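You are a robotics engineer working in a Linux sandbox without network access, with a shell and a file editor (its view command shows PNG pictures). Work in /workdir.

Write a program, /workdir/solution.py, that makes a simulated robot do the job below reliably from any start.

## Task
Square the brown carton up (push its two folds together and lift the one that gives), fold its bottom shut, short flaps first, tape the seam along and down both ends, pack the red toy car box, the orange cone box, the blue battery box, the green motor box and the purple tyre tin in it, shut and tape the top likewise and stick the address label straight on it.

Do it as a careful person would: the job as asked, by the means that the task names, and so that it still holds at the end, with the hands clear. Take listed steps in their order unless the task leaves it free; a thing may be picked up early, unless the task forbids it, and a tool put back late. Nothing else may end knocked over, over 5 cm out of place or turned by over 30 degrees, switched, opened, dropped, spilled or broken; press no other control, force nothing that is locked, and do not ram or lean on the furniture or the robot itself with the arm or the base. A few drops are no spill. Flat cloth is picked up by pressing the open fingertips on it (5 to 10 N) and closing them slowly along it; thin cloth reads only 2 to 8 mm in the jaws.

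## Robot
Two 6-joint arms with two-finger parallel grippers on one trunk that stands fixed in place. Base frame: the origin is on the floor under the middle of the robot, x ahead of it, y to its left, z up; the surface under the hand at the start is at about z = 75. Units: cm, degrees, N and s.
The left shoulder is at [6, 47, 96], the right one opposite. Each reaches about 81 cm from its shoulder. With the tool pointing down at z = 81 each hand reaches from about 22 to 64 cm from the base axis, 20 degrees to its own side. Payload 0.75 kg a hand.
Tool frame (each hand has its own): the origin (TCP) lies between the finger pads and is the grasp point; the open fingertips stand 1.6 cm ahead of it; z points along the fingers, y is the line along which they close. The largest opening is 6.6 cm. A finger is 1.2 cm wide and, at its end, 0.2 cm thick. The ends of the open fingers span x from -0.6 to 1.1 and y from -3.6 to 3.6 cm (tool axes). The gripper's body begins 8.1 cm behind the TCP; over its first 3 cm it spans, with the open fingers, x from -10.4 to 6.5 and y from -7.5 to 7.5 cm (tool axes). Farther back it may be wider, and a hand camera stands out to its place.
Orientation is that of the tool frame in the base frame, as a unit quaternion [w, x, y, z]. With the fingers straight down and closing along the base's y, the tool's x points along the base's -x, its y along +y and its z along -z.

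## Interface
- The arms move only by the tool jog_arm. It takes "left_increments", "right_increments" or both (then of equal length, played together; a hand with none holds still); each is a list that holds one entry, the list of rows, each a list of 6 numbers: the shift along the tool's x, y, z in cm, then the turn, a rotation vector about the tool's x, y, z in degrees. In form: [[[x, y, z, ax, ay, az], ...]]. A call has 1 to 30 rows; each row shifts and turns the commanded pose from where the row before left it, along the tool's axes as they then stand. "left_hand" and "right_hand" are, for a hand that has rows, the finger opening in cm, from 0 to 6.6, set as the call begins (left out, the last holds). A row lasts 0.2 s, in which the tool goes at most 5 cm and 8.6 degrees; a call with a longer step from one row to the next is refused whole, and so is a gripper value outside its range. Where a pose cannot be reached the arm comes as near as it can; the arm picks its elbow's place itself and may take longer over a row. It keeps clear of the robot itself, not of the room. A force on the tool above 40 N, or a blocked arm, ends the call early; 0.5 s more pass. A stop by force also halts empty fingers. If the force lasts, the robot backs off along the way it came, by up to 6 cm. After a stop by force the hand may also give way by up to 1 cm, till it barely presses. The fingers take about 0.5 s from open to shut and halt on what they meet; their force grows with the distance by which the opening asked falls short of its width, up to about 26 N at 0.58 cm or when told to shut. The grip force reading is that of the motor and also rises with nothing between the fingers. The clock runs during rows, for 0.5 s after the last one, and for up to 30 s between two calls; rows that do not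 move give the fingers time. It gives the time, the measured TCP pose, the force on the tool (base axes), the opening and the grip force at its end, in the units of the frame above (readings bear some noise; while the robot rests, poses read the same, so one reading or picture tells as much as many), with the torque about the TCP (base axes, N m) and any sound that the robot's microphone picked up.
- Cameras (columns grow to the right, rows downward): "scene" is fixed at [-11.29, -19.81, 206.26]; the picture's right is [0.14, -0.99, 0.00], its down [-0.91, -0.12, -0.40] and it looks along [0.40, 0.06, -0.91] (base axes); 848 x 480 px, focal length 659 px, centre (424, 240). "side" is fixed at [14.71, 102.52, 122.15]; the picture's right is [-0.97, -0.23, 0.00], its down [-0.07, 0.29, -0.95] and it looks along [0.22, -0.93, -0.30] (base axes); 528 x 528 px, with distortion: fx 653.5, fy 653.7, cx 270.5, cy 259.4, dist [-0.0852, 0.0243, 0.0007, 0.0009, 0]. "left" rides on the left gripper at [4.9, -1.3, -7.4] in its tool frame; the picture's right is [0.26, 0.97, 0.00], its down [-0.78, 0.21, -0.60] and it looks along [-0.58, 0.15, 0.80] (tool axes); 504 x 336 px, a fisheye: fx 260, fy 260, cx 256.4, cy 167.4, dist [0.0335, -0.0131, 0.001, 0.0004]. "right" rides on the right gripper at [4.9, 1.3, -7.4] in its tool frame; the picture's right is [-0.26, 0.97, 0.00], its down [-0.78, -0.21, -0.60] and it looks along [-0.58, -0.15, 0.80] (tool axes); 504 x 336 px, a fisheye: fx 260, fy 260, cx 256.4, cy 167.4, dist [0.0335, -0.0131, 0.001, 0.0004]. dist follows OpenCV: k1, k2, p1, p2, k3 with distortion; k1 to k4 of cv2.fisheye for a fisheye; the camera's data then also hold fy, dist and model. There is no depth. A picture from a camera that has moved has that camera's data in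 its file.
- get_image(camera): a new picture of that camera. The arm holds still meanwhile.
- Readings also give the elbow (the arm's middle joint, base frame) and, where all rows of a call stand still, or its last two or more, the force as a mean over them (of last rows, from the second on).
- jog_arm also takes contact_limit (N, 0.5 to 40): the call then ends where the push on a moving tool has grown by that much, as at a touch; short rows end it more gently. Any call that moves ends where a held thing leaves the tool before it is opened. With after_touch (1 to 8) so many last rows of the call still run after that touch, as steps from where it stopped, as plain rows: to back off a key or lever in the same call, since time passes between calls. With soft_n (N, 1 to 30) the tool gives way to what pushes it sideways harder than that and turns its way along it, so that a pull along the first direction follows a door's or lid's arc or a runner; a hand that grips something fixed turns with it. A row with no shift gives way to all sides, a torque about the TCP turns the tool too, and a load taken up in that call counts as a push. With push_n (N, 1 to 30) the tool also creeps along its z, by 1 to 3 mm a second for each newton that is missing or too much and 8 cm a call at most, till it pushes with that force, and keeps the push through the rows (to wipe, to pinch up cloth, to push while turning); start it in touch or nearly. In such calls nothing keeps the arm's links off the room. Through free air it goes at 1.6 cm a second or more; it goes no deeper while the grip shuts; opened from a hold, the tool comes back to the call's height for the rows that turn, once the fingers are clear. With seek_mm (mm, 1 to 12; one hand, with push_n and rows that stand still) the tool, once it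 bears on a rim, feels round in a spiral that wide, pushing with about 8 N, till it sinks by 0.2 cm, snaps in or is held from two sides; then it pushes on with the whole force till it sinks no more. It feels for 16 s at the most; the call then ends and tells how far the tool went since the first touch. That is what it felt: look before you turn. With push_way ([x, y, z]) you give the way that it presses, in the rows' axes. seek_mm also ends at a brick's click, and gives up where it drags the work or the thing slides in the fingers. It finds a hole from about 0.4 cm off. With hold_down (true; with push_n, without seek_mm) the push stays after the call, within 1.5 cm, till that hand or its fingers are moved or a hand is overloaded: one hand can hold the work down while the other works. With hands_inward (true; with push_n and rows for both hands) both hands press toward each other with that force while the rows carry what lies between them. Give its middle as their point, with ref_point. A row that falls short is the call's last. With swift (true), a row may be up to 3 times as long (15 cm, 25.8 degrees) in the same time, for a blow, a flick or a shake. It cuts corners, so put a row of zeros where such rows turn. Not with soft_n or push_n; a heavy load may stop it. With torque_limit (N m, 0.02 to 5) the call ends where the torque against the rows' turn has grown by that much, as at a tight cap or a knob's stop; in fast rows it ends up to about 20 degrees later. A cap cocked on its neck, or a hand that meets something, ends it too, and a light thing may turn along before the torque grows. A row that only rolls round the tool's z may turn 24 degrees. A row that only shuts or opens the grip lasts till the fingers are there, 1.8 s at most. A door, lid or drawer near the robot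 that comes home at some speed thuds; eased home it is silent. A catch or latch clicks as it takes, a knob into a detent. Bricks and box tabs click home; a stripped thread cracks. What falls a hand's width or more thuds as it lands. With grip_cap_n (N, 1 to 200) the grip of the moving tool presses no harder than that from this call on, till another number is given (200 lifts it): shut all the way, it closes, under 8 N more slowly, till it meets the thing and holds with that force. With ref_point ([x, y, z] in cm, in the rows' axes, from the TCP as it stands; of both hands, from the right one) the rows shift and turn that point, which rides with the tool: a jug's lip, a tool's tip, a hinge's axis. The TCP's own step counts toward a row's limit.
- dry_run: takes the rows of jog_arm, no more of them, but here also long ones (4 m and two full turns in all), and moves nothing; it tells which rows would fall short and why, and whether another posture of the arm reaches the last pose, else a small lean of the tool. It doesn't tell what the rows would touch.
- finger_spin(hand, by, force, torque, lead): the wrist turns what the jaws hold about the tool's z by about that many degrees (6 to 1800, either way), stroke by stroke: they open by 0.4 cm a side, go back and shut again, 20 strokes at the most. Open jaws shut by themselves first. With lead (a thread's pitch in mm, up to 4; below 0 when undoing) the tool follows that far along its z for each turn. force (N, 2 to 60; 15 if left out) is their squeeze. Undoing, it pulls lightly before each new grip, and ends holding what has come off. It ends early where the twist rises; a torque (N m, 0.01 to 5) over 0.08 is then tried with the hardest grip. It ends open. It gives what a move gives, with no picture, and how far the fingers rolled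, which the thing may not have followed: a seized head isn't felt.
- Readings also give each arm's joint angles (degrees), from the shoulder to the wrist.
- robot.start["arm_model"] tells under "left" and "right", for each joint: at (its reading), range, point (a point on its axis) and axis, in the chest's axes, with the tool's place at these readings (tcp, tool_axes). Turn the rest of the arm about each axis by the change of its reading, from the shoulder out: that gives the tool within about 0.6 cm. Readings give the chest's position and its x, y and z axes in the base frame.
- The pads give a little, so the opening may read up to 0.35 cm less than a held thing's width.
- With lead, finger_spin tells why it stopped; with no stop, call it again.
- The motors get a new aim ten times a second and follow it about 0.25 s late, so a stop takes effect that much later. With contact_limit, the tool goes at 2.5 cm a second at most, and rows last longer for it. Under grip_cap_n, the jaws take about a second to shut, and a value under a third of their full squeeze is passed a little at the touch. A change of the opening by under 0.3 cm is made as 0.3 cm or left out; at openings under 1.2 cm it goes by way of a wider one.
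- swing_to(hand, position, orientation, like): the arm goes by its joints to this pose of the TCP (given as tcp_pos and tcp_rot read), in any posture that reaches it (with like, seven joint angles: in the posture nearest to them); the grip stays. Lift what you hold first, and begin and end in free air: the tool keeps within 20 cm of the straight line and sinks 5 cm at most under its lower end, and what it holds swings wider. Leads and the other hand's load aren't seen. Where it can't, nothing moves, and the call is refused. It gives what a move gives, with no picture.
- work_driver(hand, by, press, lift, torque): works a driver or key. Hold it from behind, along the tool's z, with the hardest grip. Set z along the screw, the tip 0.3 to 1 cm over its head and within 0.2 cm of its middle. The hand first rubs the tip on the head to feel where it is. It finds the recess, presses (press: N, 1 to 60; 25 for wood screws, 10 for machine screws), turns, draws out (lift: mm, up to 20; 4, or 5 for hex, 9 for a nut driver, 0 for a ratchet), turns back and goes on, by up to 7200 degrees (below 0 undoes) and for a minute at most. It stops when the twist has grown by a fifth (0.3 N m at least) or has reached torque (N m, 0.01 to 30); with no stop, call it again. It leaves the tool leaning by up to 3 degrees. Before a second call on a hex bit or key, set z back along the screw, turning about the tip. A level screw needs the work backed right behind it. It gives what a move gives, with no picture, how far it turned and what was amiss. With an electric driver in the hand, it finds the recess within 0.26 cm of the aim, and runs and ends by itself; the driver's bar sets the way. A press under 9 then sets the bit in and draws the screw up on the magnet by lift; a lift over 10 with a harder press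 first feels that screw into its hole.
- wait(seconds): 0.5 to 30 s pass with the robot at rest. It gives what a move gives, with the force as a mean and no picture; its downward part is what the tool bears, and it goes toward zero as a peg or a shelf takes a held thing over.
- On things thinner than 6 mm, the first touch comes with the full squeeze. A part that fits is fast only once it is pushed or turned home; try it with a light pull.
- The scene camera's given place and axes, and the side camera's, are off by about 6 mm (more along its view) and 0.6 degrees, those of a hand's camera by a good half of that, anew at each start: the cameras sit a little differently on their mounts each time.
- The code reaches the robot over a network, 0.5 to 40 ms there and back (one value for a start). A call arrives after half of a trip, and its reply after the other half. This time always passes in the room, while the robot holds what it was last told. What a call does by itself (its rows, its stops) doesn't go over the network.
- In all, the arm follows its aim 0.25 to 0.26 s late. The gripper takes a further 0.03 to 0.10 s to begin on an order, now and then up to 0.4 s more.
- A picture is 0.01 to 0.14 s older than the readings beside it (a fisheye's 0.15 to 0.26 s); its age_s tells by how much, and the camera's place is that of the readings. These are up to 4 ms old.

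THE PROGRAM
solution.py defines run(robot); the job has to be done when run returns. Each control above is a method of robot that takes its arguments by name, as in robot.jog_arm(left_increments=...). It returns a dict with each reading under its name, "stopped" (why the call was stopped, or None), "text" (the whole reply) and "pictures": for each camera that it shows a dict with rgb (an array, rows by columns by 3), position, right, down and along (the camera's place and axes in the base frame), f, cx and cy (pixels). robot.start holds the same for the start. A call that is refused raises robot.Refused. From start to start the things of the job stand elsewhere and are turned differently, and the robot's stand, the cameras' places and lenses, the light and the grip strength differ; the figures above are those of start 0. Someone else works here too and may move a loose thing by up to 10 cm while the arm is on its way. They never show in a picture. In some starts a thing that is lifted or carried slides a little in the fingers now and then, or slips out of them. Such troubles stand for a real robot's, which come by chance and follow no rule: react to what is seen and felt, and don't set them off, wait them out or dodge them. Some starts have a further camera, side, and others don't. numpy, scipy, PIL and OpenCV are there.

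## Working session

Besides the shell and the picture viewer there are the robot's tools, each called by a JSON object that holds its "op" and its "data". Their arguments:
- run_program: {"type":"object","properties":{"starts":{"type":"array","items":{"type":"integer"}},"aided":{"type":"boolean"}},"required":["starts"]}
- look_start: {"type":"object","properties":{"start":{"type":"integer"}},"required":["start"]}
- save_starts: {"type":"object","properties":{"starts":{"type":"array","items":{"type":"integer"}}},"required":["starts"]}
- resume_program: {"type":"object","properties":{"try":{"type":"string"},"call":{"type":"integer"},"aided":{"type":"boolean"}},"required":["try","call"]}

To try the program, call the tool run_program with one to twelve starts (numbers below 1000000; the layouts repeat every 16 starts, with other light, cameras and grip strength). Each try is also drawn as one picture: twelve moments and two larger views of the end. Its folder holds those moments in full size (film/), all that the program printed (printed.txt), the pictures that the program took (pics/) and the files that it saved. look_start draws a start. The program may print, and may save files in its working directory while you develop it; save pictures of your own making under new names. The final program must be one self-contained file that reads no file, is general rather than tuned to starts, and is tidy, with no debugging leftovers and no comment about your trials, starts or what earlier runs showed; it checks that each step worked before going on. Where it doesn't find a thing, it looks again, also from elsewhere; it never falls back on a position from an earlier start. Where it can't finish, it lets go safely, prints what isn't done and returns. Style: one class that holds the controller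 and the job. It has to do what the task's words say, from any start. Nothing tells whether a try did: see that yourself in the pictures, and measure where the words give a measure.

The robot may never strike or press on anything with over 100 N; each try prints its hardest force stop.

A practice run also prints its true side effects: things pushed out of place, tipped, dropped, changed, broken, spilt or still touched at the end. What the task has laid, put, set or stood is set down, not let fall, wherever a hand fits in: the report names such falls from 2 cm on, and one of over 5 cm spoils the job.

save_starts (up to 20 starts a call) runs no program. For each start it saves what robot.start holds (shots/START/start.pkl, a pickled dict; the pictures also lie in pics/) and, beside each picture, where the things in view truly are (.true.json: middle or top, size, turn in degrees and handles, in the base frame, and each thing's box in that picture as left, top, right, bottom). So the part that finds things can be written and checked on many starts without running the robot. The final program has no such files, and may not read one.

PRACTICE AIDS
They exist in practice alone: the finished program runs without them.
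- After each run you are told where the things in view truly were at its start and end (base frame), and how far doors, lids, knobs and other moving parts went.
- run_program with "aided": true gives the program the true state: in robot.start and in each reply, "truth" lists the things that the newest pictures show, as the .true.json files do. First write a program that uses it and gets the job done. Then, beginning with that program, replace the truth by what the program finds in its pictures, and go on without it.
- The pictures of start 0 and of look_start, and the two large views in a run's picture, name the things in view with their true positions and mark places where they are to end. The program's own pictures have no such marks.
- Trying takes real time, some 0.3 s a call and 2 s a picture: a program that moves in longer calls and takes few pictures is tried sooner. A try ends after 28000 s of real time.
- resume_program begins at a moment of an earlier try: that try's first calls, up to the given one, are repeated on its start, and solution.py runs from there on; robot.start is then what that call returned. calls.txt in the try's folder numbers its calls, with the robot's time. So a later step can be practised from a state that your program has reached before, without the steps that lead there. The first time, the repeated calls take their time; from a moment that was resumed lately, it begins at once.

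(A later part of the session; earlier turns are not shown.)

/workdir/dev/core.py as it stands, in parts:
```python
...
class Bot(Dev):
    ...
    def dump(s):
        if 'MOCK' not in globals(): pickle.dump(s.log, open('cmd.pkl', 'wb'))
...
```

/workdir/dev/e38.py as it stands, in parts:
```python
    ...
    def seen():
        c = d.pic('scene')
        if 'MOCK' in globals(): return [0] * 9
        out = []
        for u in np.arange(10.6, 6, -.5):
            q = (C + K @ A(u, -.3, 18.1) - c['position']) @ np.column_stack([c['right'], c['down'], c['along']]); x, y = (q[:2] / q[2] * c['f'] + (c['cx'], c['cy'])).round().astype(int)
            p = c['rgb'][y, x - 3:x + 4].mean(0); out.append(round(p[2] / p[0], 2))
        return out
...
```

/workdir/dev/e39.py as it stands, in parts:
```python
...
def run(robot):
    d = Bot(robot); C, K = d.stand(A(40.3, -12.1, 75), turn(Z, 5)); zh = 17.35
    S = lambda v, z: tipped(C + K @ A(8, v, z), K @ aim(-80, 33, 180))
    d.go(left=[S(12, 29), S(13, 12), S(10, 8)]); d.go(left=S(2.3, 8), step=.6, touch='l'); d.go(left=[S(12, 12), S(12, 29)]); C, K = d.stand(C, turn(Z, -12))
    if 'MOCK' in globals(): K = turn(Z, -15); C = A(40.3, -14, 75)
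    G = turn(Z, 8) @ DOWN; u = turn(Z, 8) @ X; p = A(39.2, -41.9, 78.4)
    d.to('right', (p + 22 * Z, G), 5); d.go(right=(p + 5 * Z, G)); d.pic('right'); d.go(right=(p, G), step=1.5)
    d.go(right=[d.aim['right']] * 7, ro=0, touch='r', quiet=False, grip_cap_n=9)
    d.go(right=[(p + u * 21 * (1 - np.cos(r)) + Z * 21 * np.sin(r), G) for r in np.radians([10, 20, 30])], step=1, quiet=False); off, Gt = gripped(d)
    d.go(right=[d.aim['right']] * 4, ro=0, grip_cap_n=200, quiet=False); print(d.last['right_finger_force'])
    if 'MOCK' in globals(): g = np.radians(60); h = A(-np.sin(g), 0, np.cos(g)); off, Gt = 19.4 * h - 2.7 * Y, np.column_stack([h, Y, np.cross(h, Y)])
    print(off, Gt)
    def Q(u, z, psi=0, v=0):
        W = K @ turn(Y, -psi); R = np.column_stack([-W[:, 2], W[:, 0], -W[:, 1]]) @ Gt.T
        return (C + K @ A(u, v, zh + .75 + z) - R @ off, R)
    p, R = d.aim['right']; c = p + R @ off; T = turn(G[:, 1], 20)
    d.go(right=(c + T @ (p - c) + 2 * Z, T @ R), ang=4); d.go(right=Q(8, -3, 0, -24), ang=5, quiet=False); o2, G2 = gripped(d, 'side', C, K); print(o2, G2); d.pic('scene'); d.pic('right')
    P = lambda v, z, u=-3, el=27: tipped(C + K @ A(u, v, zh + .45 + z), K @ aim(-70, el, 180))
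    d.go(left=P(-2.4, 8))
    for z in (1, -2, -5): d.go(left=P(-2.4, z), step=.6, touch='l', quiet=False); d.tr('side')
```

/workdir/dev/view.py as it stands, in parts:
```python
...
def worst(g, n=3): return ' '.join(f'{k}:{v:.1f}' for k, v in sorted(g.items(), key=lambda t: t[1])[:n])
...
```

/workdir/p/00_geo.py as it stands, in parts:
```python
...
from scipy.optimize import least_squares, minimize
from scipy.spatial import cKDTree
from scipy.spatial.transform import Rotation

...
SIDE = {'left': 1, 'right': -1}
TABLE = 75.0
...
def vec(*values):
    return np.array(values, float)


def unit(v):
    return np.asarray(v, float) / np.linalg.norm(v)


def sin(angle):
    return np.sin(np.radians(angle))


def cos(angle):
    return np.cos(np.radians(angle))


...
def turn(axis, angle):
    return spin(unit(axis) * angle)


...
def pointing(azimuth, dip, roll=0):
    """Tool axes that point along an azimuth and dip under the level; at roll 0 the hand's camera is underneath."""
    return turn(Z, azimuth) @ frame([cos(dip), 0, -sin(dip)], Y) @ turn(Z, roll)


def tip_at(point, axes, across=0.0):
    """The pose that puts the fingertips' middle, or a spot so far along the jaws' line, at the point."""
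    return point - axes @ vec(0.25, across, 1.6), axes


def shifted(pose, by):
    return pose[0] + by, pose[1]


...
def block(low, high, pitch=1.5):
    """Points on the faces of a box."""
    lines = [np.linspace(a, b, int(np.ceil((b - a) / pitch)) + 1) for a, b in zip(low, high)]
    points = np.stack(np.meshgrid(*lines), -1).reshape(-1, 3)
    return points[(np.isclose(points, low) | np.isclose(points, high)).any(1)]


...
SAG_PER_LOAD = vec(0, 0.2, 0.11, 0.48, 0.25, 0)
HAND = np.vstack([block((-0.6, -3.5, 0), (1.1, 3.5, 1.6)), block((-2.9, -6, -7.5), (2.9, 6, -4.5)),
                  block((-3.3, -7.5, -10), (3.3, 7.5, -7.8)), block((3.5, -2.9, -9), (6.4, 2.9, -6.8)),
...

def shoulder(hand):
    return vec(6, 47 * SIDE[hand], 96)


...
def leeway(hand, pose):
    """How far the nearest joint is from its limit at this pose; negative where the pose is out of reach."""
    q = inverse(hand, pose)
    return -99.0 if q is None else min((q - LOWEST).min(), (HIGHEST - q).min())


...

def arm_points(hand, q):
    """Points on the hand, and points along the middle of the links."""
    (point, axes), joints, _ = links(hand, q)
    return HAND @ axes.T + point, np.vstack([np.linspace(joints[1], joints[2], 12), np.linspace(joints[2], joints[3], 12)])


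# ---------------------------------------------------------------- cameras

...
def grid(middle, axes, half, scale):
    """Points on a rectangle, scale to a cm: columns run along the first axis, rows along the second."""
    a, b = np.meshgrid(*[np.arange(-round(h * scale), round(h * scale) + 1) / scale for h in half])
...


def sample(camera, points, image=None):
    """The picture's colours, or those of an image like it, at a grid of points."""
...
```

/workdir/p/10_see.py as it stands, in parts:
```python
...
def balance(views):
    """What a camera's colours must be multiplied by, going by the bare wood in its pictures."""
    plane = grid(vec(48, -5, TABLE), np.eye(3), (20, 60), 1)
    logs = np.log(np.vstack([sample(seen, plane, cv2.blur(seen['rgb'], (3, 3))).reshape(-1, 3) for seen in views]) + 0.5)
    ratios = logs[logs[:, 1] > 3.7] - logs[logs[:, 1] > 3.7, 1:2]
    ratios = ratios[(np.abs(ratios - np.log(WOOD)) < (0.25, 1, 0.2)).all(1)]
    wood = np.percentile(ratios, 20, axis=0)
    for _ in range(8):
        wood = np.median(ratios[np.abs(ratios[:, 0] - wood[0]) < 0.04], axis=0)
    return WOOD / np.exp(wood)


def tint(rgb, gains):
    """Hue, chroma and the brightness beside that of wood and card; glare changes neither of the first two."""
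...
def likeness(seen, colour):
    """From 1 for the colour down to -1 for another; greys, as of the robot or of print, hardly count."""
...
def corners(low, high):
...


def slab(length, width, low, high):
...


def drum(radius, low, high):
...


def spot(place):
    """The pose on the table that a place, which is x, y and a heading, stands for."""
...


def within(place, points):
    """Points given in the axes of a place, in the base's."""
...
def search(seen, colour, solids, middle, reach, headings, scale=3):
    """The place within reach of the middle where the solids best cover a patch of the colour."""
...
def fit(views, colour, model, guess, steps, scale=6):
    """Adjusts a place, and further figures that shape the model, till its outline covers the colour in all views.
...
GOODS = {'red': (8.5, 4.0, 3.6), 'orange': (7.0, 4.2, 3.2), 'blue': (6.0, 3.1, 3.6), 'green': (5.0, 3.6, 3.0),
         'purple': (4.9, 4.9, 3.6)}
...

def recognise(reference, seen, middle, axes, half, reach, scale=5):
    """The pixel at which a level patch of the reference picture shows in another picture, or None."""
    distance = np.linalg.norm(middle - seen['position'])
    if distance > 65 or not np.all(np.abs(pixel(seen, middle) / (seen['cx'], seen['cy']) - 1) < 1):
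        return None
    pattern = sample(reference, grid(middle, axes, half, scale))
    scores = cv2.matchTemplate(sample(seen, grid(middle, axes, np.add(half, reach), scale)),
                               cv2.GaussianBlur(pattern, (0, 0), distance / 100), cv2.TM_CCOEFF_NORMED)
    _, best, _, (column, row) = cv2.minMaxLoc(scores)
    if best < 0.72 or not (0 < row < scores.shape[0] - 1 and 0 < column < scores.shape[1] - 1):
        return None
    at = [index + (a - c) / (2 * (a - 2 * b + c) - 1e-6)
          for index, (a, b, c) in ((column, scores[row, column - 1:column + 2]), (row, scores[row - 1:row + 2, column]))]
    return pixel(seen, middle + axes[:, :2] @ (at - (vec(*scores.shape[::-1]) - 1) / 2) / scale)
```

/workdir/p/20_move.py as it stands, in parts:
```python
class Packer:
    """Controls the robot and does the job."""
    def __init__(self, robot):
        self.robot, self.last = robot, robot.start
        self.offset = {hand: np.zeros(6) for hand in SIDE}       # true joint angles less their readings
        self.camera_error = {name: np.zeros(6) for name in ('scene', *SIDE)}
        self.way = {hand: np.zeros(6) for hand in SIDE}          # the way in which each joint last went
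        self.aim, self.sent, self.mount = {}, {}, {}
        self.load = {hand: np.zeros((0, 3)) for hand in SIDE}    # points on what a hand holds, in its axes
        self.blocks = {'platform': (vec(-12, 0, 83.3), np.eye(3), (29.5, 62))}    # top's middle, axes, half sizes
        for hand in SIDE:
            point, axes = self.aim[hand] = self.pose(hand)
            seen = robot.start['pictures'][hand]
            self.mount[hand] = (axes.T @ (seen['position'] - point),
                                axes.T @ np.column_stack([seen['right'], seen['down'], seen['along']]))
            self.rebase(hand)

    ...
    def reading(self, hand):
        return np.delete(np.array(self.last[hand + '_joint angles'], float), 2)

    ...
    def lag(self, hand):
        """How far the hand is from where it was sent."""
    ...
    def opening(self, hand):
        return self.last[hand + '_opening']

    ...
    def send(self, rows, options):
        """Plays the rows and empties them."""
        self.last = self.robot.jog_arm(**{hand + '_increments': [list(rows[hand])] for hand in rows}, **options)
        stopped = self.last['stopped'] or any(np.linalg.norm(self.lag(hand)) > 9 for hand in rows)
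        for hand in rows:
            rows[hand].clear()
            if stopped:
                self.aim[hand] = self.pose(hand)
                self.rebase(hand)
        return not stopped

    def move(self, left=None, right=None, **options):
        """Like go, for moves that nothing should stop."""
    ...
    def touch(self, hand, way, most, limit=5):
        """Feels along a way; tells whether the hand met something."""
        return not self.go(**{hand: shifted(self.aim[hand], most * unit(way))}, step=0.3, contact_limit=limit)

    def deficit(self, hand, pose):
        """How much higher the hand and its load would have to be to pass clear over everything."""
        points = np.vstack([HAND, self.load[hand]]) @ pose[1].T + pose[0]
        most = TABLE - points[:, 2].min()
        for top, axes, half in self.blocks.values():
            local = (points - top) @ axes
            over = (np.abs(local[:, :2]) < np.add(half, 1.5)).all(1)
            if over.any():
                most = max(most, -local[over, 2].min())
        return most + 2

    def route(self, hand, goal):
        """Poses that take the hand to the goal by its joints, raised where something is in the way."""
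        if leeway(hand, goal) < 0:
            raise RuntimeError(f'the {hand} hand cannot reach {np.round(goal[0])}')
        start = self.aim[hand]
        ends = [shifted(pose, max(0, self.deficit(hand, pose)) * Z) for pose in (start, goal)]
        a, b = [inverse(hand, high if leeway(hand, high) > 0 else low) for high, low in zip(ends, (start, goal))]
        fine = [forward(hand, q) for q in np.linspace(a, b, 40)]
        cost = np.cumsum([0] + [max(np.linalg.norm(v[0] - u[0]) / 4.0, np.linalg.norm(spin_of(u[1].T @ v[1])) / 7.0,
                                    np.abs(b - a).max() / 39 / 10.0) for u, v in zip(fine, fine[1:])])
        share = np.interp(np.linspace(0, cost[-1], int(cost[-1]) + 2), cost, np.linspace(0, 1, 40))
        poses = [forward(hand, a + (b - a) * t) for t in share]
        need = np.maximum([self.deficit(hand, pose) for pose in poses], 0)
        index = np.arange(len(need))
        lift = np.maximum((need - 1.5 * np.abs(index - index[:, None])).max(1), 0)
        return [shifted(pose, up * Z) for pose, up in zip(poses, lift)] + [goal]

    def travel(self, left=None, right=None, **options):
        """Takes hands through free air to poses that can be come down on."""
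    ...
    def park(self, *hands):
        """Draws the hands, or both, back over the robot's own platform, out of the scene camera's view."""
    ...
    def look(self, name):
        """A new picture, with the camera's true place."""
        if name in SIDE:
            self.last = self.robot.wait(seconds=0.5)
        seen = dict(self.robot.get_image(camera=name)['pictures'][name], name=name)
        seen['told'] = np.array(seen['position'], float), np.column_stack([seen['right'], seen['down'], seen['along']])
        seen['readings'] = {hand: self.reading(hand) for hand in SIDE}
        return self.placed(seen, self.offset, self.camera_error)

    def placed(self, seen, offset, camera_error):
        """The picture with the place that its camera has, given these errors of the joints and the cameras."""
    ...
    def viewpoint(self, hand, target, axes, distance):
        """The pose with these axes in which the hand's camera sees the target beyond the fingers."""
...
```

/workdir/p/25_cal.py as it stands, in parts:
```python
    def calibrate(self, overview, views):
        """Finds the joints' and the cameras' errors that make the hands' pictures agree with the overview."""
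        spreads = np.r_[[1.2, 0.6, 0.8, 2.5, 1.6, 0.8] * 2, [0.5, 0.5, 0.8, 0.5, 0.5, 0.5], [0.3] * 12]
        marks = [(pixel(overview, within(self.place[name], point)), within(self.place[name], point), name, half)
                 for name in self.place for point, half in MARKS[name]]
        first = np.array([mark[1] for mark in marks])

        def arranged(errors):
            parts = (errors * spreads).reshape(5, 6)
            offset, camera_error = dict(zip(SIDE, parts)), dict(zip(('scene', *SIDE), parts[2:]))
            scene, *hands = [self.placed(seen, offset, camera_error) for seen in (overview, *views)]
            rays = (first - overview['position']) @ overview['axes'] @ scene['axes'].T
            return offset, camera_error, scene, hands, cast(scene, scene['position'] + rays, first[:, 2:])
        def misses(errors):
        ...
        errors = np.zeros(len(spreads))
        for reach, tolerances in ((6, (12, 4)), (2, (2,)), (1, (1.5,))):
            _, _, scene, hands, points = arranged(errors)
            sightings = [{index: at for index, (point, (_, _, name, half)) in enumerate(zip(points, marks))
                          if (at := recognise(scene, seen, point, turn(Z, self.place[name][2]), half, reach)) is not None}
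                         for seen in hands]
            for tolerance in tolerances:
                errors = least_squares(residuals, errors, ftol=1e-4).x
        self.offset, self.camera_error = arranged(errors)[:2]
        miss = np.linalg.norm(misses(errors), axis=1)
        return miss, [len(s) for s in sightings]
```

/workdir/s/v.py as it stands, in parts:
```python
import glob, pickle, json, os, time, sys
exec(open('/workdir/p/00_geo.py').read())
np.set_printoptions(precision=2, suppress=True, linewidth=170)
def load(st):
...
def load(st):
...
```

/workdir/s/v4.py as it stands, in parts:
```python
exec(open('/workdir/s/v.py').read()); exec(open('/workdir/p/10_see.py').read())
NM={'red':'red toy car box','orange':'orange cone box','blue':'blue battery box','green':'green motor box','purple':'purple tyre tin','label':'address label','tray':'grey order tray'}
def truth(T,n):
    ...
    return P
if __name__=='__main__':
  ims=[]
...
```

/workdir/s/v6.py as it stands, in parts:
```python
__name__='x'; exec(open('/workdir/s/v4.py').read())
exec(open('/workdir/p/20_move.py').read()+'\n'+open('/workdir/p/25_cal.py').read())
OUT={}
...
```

```bash
cd /workdir; python - <<'E'
s=open('p/00_geo.py').read()
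a=s.index("HAND = np.vstack"); b=s.index("def shoulder")
s=s[:a]+'''BODY = np.vstack([block((-3.3, -7.5, -10), (3.3, 7.5, -7.8)), block((3.5, -2.9, -9), (6.4, 2.9, -6.8)),
                  block((-10.8, -2.2, -14), (-6, 2.2, -10)), block((-3, -3, -23), (3, 3, -10))])


def hand_points(pose, opening=6.6):
    """Points on the fingers, the gripper's body, its camera and the wrist."""
    fingers = [(0.25 + x * (0.85 + 0.3 * back), y * (opening / 2 + inner * (0.2 + 0.42 * back)), 1.6 - back)
               for back in range(9) for x in (-1, 0, 1) for y in (-1, 1) for inner in (0, 1)]
    return np.vstack([fingers, BODY]) @ pose[1].T + pose[0]


'''+s[b:]
a=s.index("def arm_points"); b=s.index("# ---------------------------------------------------------------- cameras")
s=s[:a]+s[b:]
s=s.replace("from scipy.spatial import cKDTree\n","")
open('p/00_geo.py','w').write(s)

s=open('p/10_see.py').read()
a=s.index("GOODS = "); b=s.index("def recognise")
s=s[:a]+'''GOODS = {'red box': (8.5, 4.0, 3.6), 'orange box': (7.0, 4.2, 3.2), 'blue box': (6.0, 3.1, 3.6),
         'green box': (5.0, 3.6, 3.0), 'purple tin': (4.9, 4.9, 3.6)}
LOOKS = {'carton': ('brown', [slab(25.4, 37.2, 0.2, 0.8)]),      # colour, and the solids that have it
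         'tray': ('grey', [slab(23, 24, 0.2, 1.1)]),
         'label': ('white', [slab(11.4, 7.6, 7.48, 7.52)]),
         'tape gun': ('red', [drum(3.7, 5.3, 5.4), corners((-19.3, -4.0, 1.8), (-6.1, -2.0, 4.0))]),
         **{name: (name.split()[0], [drum(length / 2, 0.4, 0.4 + height) if length == width
                                     else slab(length, width, 0.4, 0.4 + height)])
            for name, (length, width, height) in GOODS.items()}}
BULK = {'platform': [corners((-42, -62, 0), (17.5, 62, 8.3))],   # solids to keep clear of, if not those above
        'table': [corners((42, -70, 0), (90, 70, 27)), corners((29, 28, 0), (90, 70, 15))],
        'label': [slab(11.4, 7.6, 0, 7.6), slab(12, 12, 0, 7.6) + 2.6 * X],
        'tape gun': [slab(10.8, 6, 0, 5.5), slab(6, 10.8, 0, 5.5), slab(8.8, 8.8, 0, 5.5),
                     corners((-19.5, -4.2, 0), (0, -1.8, 4.2)), corners((-8.5, -4, 0), (0, 1.5, 1)),
                     corners((0, -7.2, 0), (11.8, 0, 5.5))]}
MARKS = {'carton': [((x, y, z), (2, 2)) for x in (-12.5, 12.5) for y, z in ((18.4, 0.7), (-18.4, 0.9), (3.6, 1))]
                   + [((x, 3.6, 1.1), (2.3, 2)) for x in (-5, 5)],      # level patches to recognise, and half sizes
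         'tray': [((x, y, 0.9), (2, 2)) for x in (-11, 11) for y in (-11.5, 11.5)],
         'label': [((x, 0, 7.5), (2.5, 3.4)) for x in (-3, 3)],
         'tape gun': [((0, 0, 5.4), (4, 4))],
         **{name: [((0, 0, 0.4 + height), vec(length, width) * (0.35 if length == width else 0.45))]
            for name, (length, width, height) in GOODS.items()}}

UPRIGHT = np.eye(3)                                     # the carton's own x runs along its seam, z to its upper end
LYING = np.column_stack([Y, -Z, -X])
OPEN, SHUT = (0, 0, 0, 0), (90, 90, 90, 90)             # angles of an end's far, near, left and right flap
RIM = 4.65                                              # from the carton's middle to its short flaps' hinges


def panels(axes, upper, lower, square=90):
    """The walls and flaps of the carton with these axes, about its middle."""
    sheets = []
    for index, (out, apart, half, high) in enumerate(((X, 11.3, 7.5, RIM), (-X, 11.3, 7.5, RIM),
                                                      (Y, 7.8, 11, 5.1), (-Y, 7.8, 11, 5.1))):
        hinges = [out * apart + np.outer((-half, half), np.cross(Z, out)) + end * high * Z for end in (1, -1)]
        sheets.append(np.vstack(hinges))
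        for hinge, end, angle in zip(hinges, (1, -1), (upper[index], lower[index])):
            sheets.append(np.vstack([hinge, hinge + 7.65 * (end * Z * cos(angle) - out * sin(angle))]))
    shear = np.column_stack([X, vec(cos(square), sin(square), 0), Z])
    return np.array(sheets) @ (axes @ shear).T


def resting(sheets):
    return sheets - sheets[..., 2].min() * Z


'''+s[b:]
open('p/10_see.py','w').write(s)

s=open('p/20_move.py').read()
s=s.replace("""        self.blocks = {'platform': (vec(-12, 0, 83.3), np.eye(3), (29.5, 62))}    # top's middle, axes, half sizes
""","""        self.place = {'platform': np.zeros(3)}
        self.looks = dict(LOOKS)
        self.gains = {name: np.ones(3) for name in self.camera_error}
""")
a=s.index("    def deficit"); b=s.index("    def route")
s=s[:a]+'''    def gaps(self, points, ignored=()):
        """For each solid around, how far each point lies outside it in x, y and z."""
        for name in self.place.keys() - set(ignored):
            middle, axes = spot(self.place[name])
            local = (points - middle) @ axes
            for solid in BULK.get(name) or [np.vstack(self.looks[name][1])]:
                yield np.maximum(solid.min(0) - (0, 0, 99) - local, local - solid.max(0))

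    def room(self, points, *ignored):
        """The least distance from the points to the things around; negative where they are inside one."""
        return min((np.linalg.norm(np.maximum(gap, 0), axis=1) + np.minimum(gap.max(1), 0)).min()
                   for gap in self.gaps(points, ignored))

    def deficit(self, hand, pose):
        """How much higher the hand and its load would have to be to pass clear over everything."""
        points = np.vstack([hand_points(pose), self.load[hand] @ pose[1].T + pose[0]])
        return 2 + max(np.max(-gap[gap[:, :2].max(1) < 1.5, 2], initial=TABLE - points[:, 2].min())
                       for gap in self.gaps(points))

'''+s[b:]
s=s.replace("""        seen['readings'] =""","""        seen['tint'] = tint(seen['rgb'], self.gains[name])
        seen['readings'] =""")
s+='''
'''
open('p/20_move.py','w').write(s)

s=open('p/25_cal.py').read()
s=s.replace("for name in self.place for point, half in MARKS[name]]","for name in MARKS for point, half in MARKS[name]]")
s=s.replace("""        self.offset, self.camera_error = arranged(errors)[:2]
        miss = np.linalg.norm(misses(errors), axis=1)
        return miss, [len(s) for s in sightings]
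""","""        self.offset, self.camera_error = arranged(errors)[:2]
        for hand in SIDE:
            self.aim[hand] = self.pose(hand)
        owners = np.repeat([seen['name'] for seen in views], [len(found) for found in sightings])
        good = np.linalg.norm(misses(errors), axis=1) < 2
        return all(good[owners == hand].sum() >= max(12, 0.6 * (owners == hand).sum()) for hand in SIDE)
""")
s=s.replace('''"""Finds the joints' and the cameras' errors that make the hands' pictures agree with the overview."""''','''"""Finds the errors of joints and cameras that make the views agree with the overview; tells whether they do."""''')
s='''    def find(self, name, views, reach=12, turned=20):
        """Looks for a thing around its place, in these pictures first, then from elsewhere; tells how far off it was."""
        colour, solids = self.looks[name]
        before = self.place[name]
        headings = before[2] + np.linspace(-turned, turned, 2 * round(turned / 7) + 1)
        for azimuth in (45, 90, 0, None):
            guesses = [search(seen, colour, solids, before, reach, headings) for seen in views]
            place, share = max((fit(views, colour, lambda: solids, guess, vec(0.5, 0.5, 4)) for guess in guesses),
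                               key=lambda result: result[1])
            if share > 0.45:
                self.place[name] = place
                return np.linalg.norm(place[:2] - before[:2])
            hand = 'left' if before[1] > 0 else 'right'
            if azimuth is None or len(self.load[hand]):
                raise RuntimeError(f'the {name} is not to be seen')
            self.travel(**{hand: self.viewpoint(hand, spot(before)[0], pointing(-SIDE[hand] * azimuth, 55), 42)})
            views = [self.look('scene'), self.look(hand)]

    def take_stock(self, overview):
        """Finds the table's edge and the things of the job."""
        plane = grid(vec(35, -5, TABLE), np.eye(3), (22, 55), 4)
        wood = np.percentile(sample(overview, plane, likeness(overview, 'yellow')), 75, axis=0)
        self.place['table'] = vec(plane[0, np.argmin(np.cumsum(wood - 0.3)), 0], 0, 0)
        for name, middle, reach, turned in (('carton', (45, -15), (20, 30), 45), ('purple tin', (42, 10), (24, 35), 0),
                                            ('label', (55, 5), (22, 35), 40), ('tape gun', (48, -48), (20, 22), 50)):
            self.place[name] = vec(*middle, 0)
            self.find(name, [overview], reach, turned)
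        for name in GOODS:
            self.place[name] = self.place['purple tin']
            self.find(name, [overview], 22, 90)
        self.place['tray'] = np.mean([self.place[name] for name in GOODS], axis=0) * (1, 1, 0)
        self.find('tray', [overview], 8, 90)

    def get_bearings(self):
        """Finds the things, and learns where the hands and the cameras truly are."""
        for _ in range(3):
            self.park()
            self.gains['scene'] = balance([self.look('scene')])
            overview, views = self.look('scene'), []
            self.take_stock(overview)
            for hand, share, tilts in (
                    ('left', 0.3, ((0, 40, -120), (-60, 60, 0), (-120, 40, -120), (30, 40, 120), (-90, 40, 120), (0, 60, -60))),
                    ('right', 0.7, ((60, 60, 0), (90, 60, -60), (0, 45, 120), (-30, 60, -120), (120, 40, 120), (90, 40, -120)))):
                target = spot((1 - share) * self.place['tray'] + share * self.place['carton'])[0]
                for tilt in tilts:
                    pose = self.viewpoint(hand, target, pointing(*tilt), 34)
                    if leeway(hand, pose) > 4 and self.deficit(hand, pose) < 0:
                        self.travel(**{hand: pose})
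                        views.append(self.look(hand))
                self.gains[hand] = balance([seen for seen in views if seen['name'] == hand])
                self.park(hand)
            if self.calibrate(overview, views):
                return self.take_stock(self.look('scene'))
        raise RuntimeError('the cameras do not agree')

'''+s+'\n'
open('p/25_cal.py','w').write(s)
E
cat > p/30_square.py <<'E'
    # ------------------------------------------------------------ the carton's state

    def note(self, axes, upper, lower):
        """Takes the carton to stand with these axes, turned by its heading, and with its flaps at these angles."""
        self.attitude, self.upper, self.lower = axes, upper, lower
        self.looks['carton'] = 'brown', list(resting(panels(axes, upper, lower)))

    def body(self, place=None, axes=None):
        """The pose of the carton's middle, as it is or as it would rest at a place with these axes."""
        middle, level = spot(self.place['carton'] if place is None else place)
        axes = self.attitude if axes is None else axes
        return middle - panels(axes, self.upper, self.lower)[..., 2].min() * Z, level @ axes

    def stand_back(self, *hands):
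        """Takes the hands, or both, to where their cameras see the carton from its sides; gives all cameras' pictures."""
        hands = hands or SIDE
        target = spot(self.place['carton'])[0] + 8 * Z
        self.travel(**{hand: self.viewpoint(hand, target, pointing(-65 * SIDE[hand], 42), 40) for hand in hands})
        return [self.look(name) for name in ('scene', *hands)]

    # ------------------------------------------------------------ squaring the carton

    def stop_pose(self, place, along, inward, high, lean=22):
        """The left hand's pose with its shut fingers at the flat carton's left fold."""
        return tip_at(within(place, (along, 19.2 - inward, high + 0.25)), turn(Z, place[2]) @ pointing(-90, 90 - lean, 180))

    def lift_pose(self, place, along, inward, high, lean=14):
        """The right hand's pose with the pad of its outer finger at the flat carton's right fold."""
        return tip_at(within(place, (along, inward - 18.5, high)), turn(Z, place[2]) @ turn(X, lean) @ pointing(0, 90), -3.3)

    def make_room(self):
        """Slides the flat carton to where it lies straight and both its folds can be got at."""
        sheet = block((-12.7, -18.6, 0.5), (12.7, 18.6, 0.5))

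        def merit(place):
            hands = [hand_points(self.stop_pose(place, -3, -1, 0.3), 0), hand_points(self.lift_pose(place, -3, -1.5, 0.3))]
            return (3 * min(self.room(np.vstack([within(place, sheet), *hands]), 'carton'), 2) - 0.3 * abs(place[2])
                    - 0.2 * abs(place[0] - near) - 0.1 * abs(place[1] + 17))

        near = max(41, self.place['table'][0] + 14)
        for _ in range(4):
            above = self.viewpoint('right', spot(self.place['tape gun'])[0] - 8 * X, pointing(45, 70), 40)
            self.travel(right=above)
            views = [self.look('scene'), self.look('right')]
            self.find('tape gun', views)
            self.find('carton', views)
            now = self.place['carton']
            best = max((vec(near + x, y, angle) for x in (-2, 0, 2) for y in range(-30, -5) for angle in (-8, 0, 8)), key=merit)
            if merit(now) > merit(best) - 1.5:
                return
            press = [tip_at(within(place, (-2, -4, 1)), turn(Z, place[2]) @ pointing(0, 90)) for place in np.linspace(now, best, 6)]
            self.travel(right=shifted(press[0], 2 * Z), right_hand=6.6)
            self.touch('right', -Z, 4)
            sink = (self.pose('right')[0][2] - press[0][0][2] - 1.0) * Z
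            self.move(right=[shifted(pose, sink) for pose in press], step=0.8, angle=3, touching=['right'])
            self.move(right=shifted(press[-1], 5 * Z), step=1)

    def square_up(self):
        """Pushes the two folds together, lifts the right one and takes it over till the walls stand square."""
        place = self.place['carton']

        def left(inward, high, lean=22):
            return self.stop_pose(place, -3, inward, high + level['left'], lean)

        def right(inward, high, lean=14):
            return self.lift_pose(place, -3, inward, high + level['right'], lean)

        def corner(angle, lean=10, below=1.0):
            return right(15.3 - (15 - below) * cos(angle), 0.45 + (15 - below) * sin(angle) + np.interp(angle, (10, 55), (1, -0.8)), lean)

        level = dict.fromkeys(SIDE, 0)
        self.travel(left=left(-1, 4), right=right(-1.5, 4), left_hand=0, right_hand=6.6)
        self.move(left=left(-1, 1.5), right=right(-1.5, 1.5), step=1)
        for hand, pose in (('left', left(0, 0)), ('right', right(0, 0))):
            self.touch(hand, -Z, 3)
            level[hand] = self.pose(hand)[0][2] - pose[0][2]
        self.say('level', level)
        self.move(left=left(-0.8, 0), right=right(-1.5, 0.4), step=0.5)
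        self.move(left=left(-0.3, -0.3), right=right(0.8, 0.3), step=0.4, touching=SIDE)
        self.say('at folds')
        self.move(left=[left(0.3, -0.3), left(0.7, -0.3)], right=[right(2.2, 1.2), right(3.1, 2.8)], step=0.4, touching=SIDE)
        self.say('pushed')
        for angles in (range(16, 32, 3), range(34, 59, 3), range(61, 92, 3)):
            self.move(left=[left(0.7 + np.interp(a, (60, 75, 90), (0, 0.3, -0.2)), np.interp(a, (60, 78), (-0.3, 3)), np.interp(a, (60, 82), (22, 36))) for a in angles],
                      right=[corner(a) for a in angles], step=1, touching=SIDE)
            self.say('arc', angles[-1])
        self.move(right=corner(92, 3), angle=2, touching=SIDE)
        self.move(left=[left(-2, 5, 36), left(-6, 12, 36)], step=1.5)
        self.say('held')
        self.place['carton'] = vec(*within(place, (0, 7.6, 0))[:2], place[2])
        self.note(LYING, OPEN, OPEN)

    def lock_square(self):
        """Folds in the left short flap, which keeps the walls square."""
        place = self.place['carton']

        def push(angle, out=0.7):
            point = (-4.6 - 6 * cos(angle) - out * sin(angle), 11.2 - 6 * sin(angle) + out * cos(angle), 8)
            return tip_at(within(place, point), turn(Z, place[2]) @ pointing(-30, 20))

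        self.travel(left=shifted(push(-20), 5 * Y + 4 * Z))
        self.move(left=push(-20))
        self.move(left=[push(angle) for angle in range(-10, 101, 10)], step=1, touching=['left'])
        self.say('flap')
        self.move(left=[push(70), push(60, 4), push(30, 7)], step=1.5)
        self.move(right=[shifted(self.aim['right'], vec(0, -0.5, 2)), shifted(self.aim['right'], vec(0, -3, 6))], step=0.7)
        self.note(LYING, (58, 0, 0, 0), OPEN)
        self.find('carton', self.stand_back())

E
cat > p/90_run.py <<'E'
    STAGES = ['get_bearings', 'make_room', 'square_up', 'lock_square']
E
cat > p/95_dev.py <<'E'


import pickle, glob, os, time
np.set_printoptions(precision=1, suppress=True, linewidth=200)


class Counter:
    def __init__(s, robot): s.r = robot; s.n = 0; s.start = robot.start; s.Refused = getattr(robot, 'Refused', Exception); s.truth = {}
    def __getattr__(s, k):
        def f(**a):
            out = getattr(s.r, k)(**a); s.n += 1
            if k == 'get_image': s.truth.update({t['name']: dict(t, n=s.n) for t in out.get('truth', [])})
            elif out.get('stopped') and 'contact_limit' not in a: print('   STOP', s.n, out['stopped'][:60])
            if out.get('sound'): print('   SOUND', s.n, out['sound'])
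            return out
        return f


class Dev(Packer):
    def told(s, since=0):
        T = {n: t for n, t in s.robot.truth.items() if t['n'] > since}; c = T.get('brown carton')
        return (f"C{c['centre']} {c.get('yaw')} t{c.get('tilt')} " if c else '') + ' '.join(sorted(f"{n.split()[2][0]}{n.split()[3][0]}={t['now']:.0f}" for n, t in T.items() if n.startswith('brown') and 'now' in t and abs(t['now']) > 1 and n[13:] not in ('back wall',)))
    def say(s, *a, cams=('scene',)):
        if 'MOCK' in globals() or not VERBOSE: return
        n = s.robot.n
        for c in cams: s.look(c)
        print(f' #{n}', *[np.round(v, 2) if isinstance(v, (float, np.ndarray)) else {k: round(float(w), 2) for k, w in v.items()} if isinstance(v, dict) else v for v in a], *[f"{h[0]}{s.lag(h)}" for h in SIDE], s.told(n))
    def find(s, name, views, *a, **k):
        if 'MOCK' in globals(): return 0
        r = Packer.find(s, name, views, *a, **k)
        if s.stage != 'get_bearings': s.log.append((name, s.place[name], s.looks[name], [{k: v for k, v in p.items() if k != 'tint'} for p in views], s.gains, dict(s.robot.truth)))
        if VERBOSE and s.stage != 'get_bearings': print(f' #{s.robot.n} found', name, s.place[name], f'{r:.1f}', s.told(s.robot.n - 6) if name == 'carton' else '')
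        return r


def run(robot):
    d = Dev(Counter(robot)); d.log = []; first = 0
    if 'MOCK' in globals(): robot.prepare(d); first = 1
    elif robot.start['t'] > 0:
        last = d.last; state = pickle.load(open(glob.glob(f'/workdir/runs/{FROM}/state_{CALL}.pkl')[0], 'rb')); d.__dict__.update(state); d.robot.n = CALL; d.last = last
        first = Packer.STAGES.index(state['stage']) + 1 if state['stage'] in Packer.STAGES else 0
        if 'STEP' in globals(): first = STEP
        elif 'index' in state and Packer.STAGES[state['index']:][:1] == [state['stage']]: first = state['index'] + 1
    try:
        for d.index, d.stage in list(enumerate(Packer.STAGES))[first:]:
            if 'MOCK' in globals(): robot.stage = d.stage
            getattr(d, d.stage)()
            if 'MOCK' not in globals():
                pickle.dump({k: v for k, v in d.__dict__.items() if k not in ('robot', 'log', 'last')}, open(f'state_{d.robot.n}.pkl', 'wb')); print(f'== {d.stage} #{d.robot.n} t={d.last["t"]:.0f}')
    except RuntimeError as e: print('FAIL', d.stage, d.robot.n, e)
    finally:
        if 'MOCK' not in globals(): pickle.dump(d.log, open('finds.pkl', 'wb'))
E
cat > p/b <<'E'
#!/bin/bash
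# b [FROM CALL] : build the dev solution
cd /workdir; cat p/[0-9][0-9]_*.py > solution.py; echo "VERBOSE = ${V:-1}" >> solution.py
[ -n "$1" ] && echo "FROM, CALL = '$1', $2" >> solution.py
[ -n "$3" ] && echo "STEP = $3" >> solution.py
python -m pyflakes solution.py 2>/dev/null | grep -v "FROM\|CALL\|STEP"; true
E
chmod +x p/b; mv p/x1.py s/
cat > p/mock.py <<'E'
"""mock.py [-v] [starts]: ideal kinematics, no world; per stage: least joint leeway, arm gap, room to things"""
import pickle, sys, os, collections
from scipy.spatial import cKDTree
import numpy as np
class Robot:
    def __init__(s, start, g):
        s.g = g; s.st = start; s.start = pickle.load(open(f'/workdir/shots/{start % 16}/start.pkl', 'rb')); s.t = 0; s.stage = ''
        s.q = {h: np.delete(g['vec'](*s.start[h + '_joint angles']), 2) for h in g['SIDE']}
        s.c = {h: g['forward'](h, s.q[h] + g['lead'](h, s.q[h], 0)) for h in s.q}; s.o = {h: 6.6 for h in s.q}; s.w = {h: 0 for h in s.q}
        s.worst = collections.defaultdict(lambda: dict(lim=(99,), arms=(99,), room=(99,), speed=(99,)))
    def prepare(s, d):
        s.d = d; d.place.update(pickle.load(open('/workdir/s/places.pkl', 'rb'))[s.st % 16]); s.stage = 'park'; d.park()
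    def read(s):
        r = dict(t=s.t, stopped=None, text='')
        for h in s.q: r.update({h + '_force': [0, 0, 0], h + '_torque': [0, 0, 0], h + '_opening': s.o[h], h + '_finger_force': 0, h + '_joint angles': np.insert(s.q[h], 2, 0)})
        return r
    def note(s, k, v, *a):
        if v < s.worst[s.stage][k][0]: s.worst[s.stage][k] = (round(float(v), 1), *a)
    def pts(s, h):
        pose, J, _ = s.g['links'](h, s.q[h]); return s.g['hand_points'](pose, s.o[h]), np.vstack([np.linspace(J[1], J[2], 12), np.linspace(J[2], J[3], 12)])
    def jog_arm(s, **k):
        g = s.g; n = max(len(k.get(h + '_increments', [[]])[0]) for h in s.q); assert 1 <= n <= 30
        for h in s.q: s.o[h] = k.get(h + '_hand', s.o[h])
        ln = next(f.f_lineno for f in iter(lambda f=[sys._getframe()]: f.__setitem__(0, f[0].f_back) or f[0], None) if f.f_code.co_name not in ('f', 'send', 'go', 'move', 'travel', 'grip', 'touch', 'park', 'stand_back'))
        for i in range(n if 'contact_limit' not in k else (n + 1) // 2):
            for h in s.q:
                if h + '_increments' not in k: continue
                r = np.array(k[h + '_increments'][0][i]); assert np.linalg.norm(r[:3]) <= 5 and np.linalg.norm(r[3:]) <= 8.6
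                p, R = s.c[h]; s.c[h] = (p + R @ r[:3], R @ g['spin'](r[3:])); q = g['inverse'](h, s.c[h])
                if q is None: s.note('lim', -99, h[0], ln); continue
                q0 = s.q[h]; s.w[h] = np.clip(s.w[h] + (q - g['lead'](h, q, s.w[h]) - s.q[h]) / .1, -1, 1); s.q[h] = q - g['lead'](h, q, s.w[h])
                m = np.minimum(q - g['LOWEST'], g['HIGHEST'] - q); s.note('lim', m.min(), h[0], int(m.argmin()), ln); s.note('speed', -np.abs(s.q[h] - q0).max(), h[0], ln)
                if i % 2 == 0 or i == n - 1:
                    P, A = s.pts(h); P = P[np.linalg.norm(P - s.c[h][0], axis=1) > 5.5]
                    s.note('room', min(s.d.room(P, 'carton'), P[:, 2].min() - 75, s.d.room(A[6:], 'carton') - 3), h[0], ln)
            if i % 2 == 0 or i == n - 1:
                a, b = [s.pts(h) for h in s.q]
                s.note('arms', min(cKDTree(a[0]).query(b[0])[0].min(), cKDTree(a[0]).query(b[1])[0].min() - 3.5, cKDTree(b[0]).query(a[1])[0].min() - 3.5), ln)
        s.t += .2 * n + .5; r = s.read(); r['stopped'] = 'touch' if 'contact_limit' in k else None; return r
    def get_image(s, camera): return dict(pictures={camera: dict(s.start['pictures'][camera], rgb=np.zeros((8, 8, 3)))})
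    def wait(s, seconds): s.t += seconds; return s.read()
def one(st):
    g = {'MOCK': 1}; exec(compile(open('/workdir/solution.py').read(), 'solution', 'exec'), g); exec(open('/workdir/p/mockpatch.py').read(), g)
    g['print'] = lambda *a, **k: print(st, *a, **k); r = Robot(st, g); g['run'](r); return dict(r.worst), r.t
if __name__ == '__main__':
    from multiprocessing import Pool
    os.chdir('/tmp'); sts = list(map(int, sys.argv[1:] or range(16))); R = Pool(2).map(one, sts)
    for stage in dict.fromkeys(k for w, _ in R for k in w):
        print(f'{stage:14s}', *[f"{k}={min((w[stage][k], st) for (w, _), st in zip(R, sts) if stage in w)}".replace("'", '').replace(' ', '') for k in ('lim', 'arms', 'room', 'speed')])
    print('time', round(max(t for _, t in R)))
E
cat > p/mockpatch.py <<'E'
def _touch(s, hand, way, most, limit=5):
    if hasattr(s, 'slide_to'): pass
    s.move(**{hand: shifted(s.aim[hand], most / 2 * unit(way))}); return True
Packer.touch = _touch
_mr = Packer.make_room
def _make_room(s):
    import sys
    def find(name, *a, **k):
        b = sys._getframe(1).f_locals.get('best')
        if name == 'carton' and b is not None: s.place[name] = b
    s.find = find; _mr(s); del s.find
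Packer.make_room = _make_room
E
p/b; cat > s/v7.py <<'E'
exec(open('/workdir/s/v.py').read()); exec(open('/workdir/solution.py').read()); C=pickle.load(open('/workdir/s/cal16.pkl','rb')); OUT={}
for st in range(16):
    pics,mount,T=load(st); k=Packer.__new__(Packer); k.mount=mount; k.offset,k.camera_error,g=C[st]; k.place={'platform':np.zeros(3)}; k.looks=dict(LOOKS)
    c=k.placed(pics[0],k.offset,k.camera_error); c['tint']=tint(c['rgb'],g['scene']); k.take_stock(c); OUT[st]=k.place; print(st,*[k.place[n] for n in ('table','tray','carton','tape gun','label')])
pickle.dump(OUT,open('/workdir/s/places.pkl','wb'))
E
python s/v7.py; time python p/mock.py
```

```text
0 [21.8  0.   0. ] [39.1  9.4 -0.1] [ 42.6 -26.9   4.8] [ 47.  -50.4  -7.6] [61.5  3.  -3.6]
1 [28.5  0.   0. ] [44.6 24.5 -0.4] [ 45.2 -14.5  10.9] [ 57.2 -39.8  -6.6] [65.3 17.8 -3.7]
2 [19.  0.  0.] [34.8 24.2 -0.3] [ 39.3 -11.5   9.4] [ 45.2 -37.3   6.5] [54.1 16.4 -0.1]
3 [23.5  0.   0. ] [40.1 19.5 -0.3] [ 37.5 -13.3 -10.7] [ 49.8 -41.1  12.6] [59.9 12.7  7.1]
4 [23.5  0.   0. ] [36.1 25.7 91.2] [39.6 -8.8 11.5] [ 50.3 -40.6  23.5] [61.7 12.8 -7. ]
5 [28.5  0.   0. ] [44.3 14.3  0. ] [ 46.6 -21.6   5.2] [ 52.1 -46.2   1.1] [62.8  7.1 -0.3]
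6 [23.  0.  0.] [39.4 19.5 -0. ] [ 39.8 -18.1 -23.1] [ 47.9 -44.6  -8.2] [58.3 13.7 -1.7]
7 [23.  0.  0.] [38.4 23.6 81.3] [ 45.3 -11.1  16.3] [ 51.6 -40.6  -7.6] [61.  18.6 -5.9]
8 [20.  0.  0.] [35.2 24.5  0.2] [ 42.3 -10.5  32.1] [ 42.  -40.6 -11.5] [57.5 17.8 -6.8]
9 [28.8  0.   0. ] [45.9 18.3 -1.6] [ 51.  -14.4   0.7] [ 55.6 -43.1 -19. ] [63.7 13.   0.2]
10 [28.8  0.   0. ] [44.3 18.6 91.1] [ 49.3 -16.4  -5. ] [ 54.9 -50.5  -6.8] [62.   7.6 -3.2]
11 [18.5  0.   0. ] [34.1 25.1  0.9] [40.9 -9.9 -0.6] [ 46.1 -38.1   7.5] [53.5 18.6  4.5]
12 [34.  0.  0.] [49.7 19.6 -0.1] [ 51.2 -19.1  -4.4] [ 57.4 -44.8 -10.1] [68.5 12.7  4.5]
13 [23.2  0.   0. ] [39.  20.   0.6] [ 41.1 -18.9   6.1] [ 52.7 -45.5  -1.9] [60.7 13.   0.5]
14 [24.  0.  0.] [39.9 19.6  0.3] [ 41.7 -18.9   0.4] [ 49.  -42.7 -12.6] [59.  13.7 -2.8]
15 [23.2  0.   0. ] [37.1 11.1  6.5] [ 40.1 -29.8 -21.5] [ 52.8 -53.3  -5.6] [57.4  2.5  2.9]
park           lim=((19.0,r,4,12),11) arms=((5.5,12),9) room=((13.6,l,12),7) speed=((-7.2,r,12),11)
make_room      lim=((23.3,r,1,713),9) arms=((39.7,701),12) room=((-0.8,r,713),3) speed=((-10.0,r,701),1)
square_up      lim=((12.5,l,1,739),15) arms=((13.7,745),2) room=((0.1,r,3),9) speed=((-9.8,r,730),6)
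lock_square    lim=((0.5,l,4,766),15) arms=((8.9,761),1) room=((-3.2,l,763),3) speed=((-12.3,l,766),8)
time 72
real	0m18.304s
user	0m35.756s
sys	0m0.119s
```

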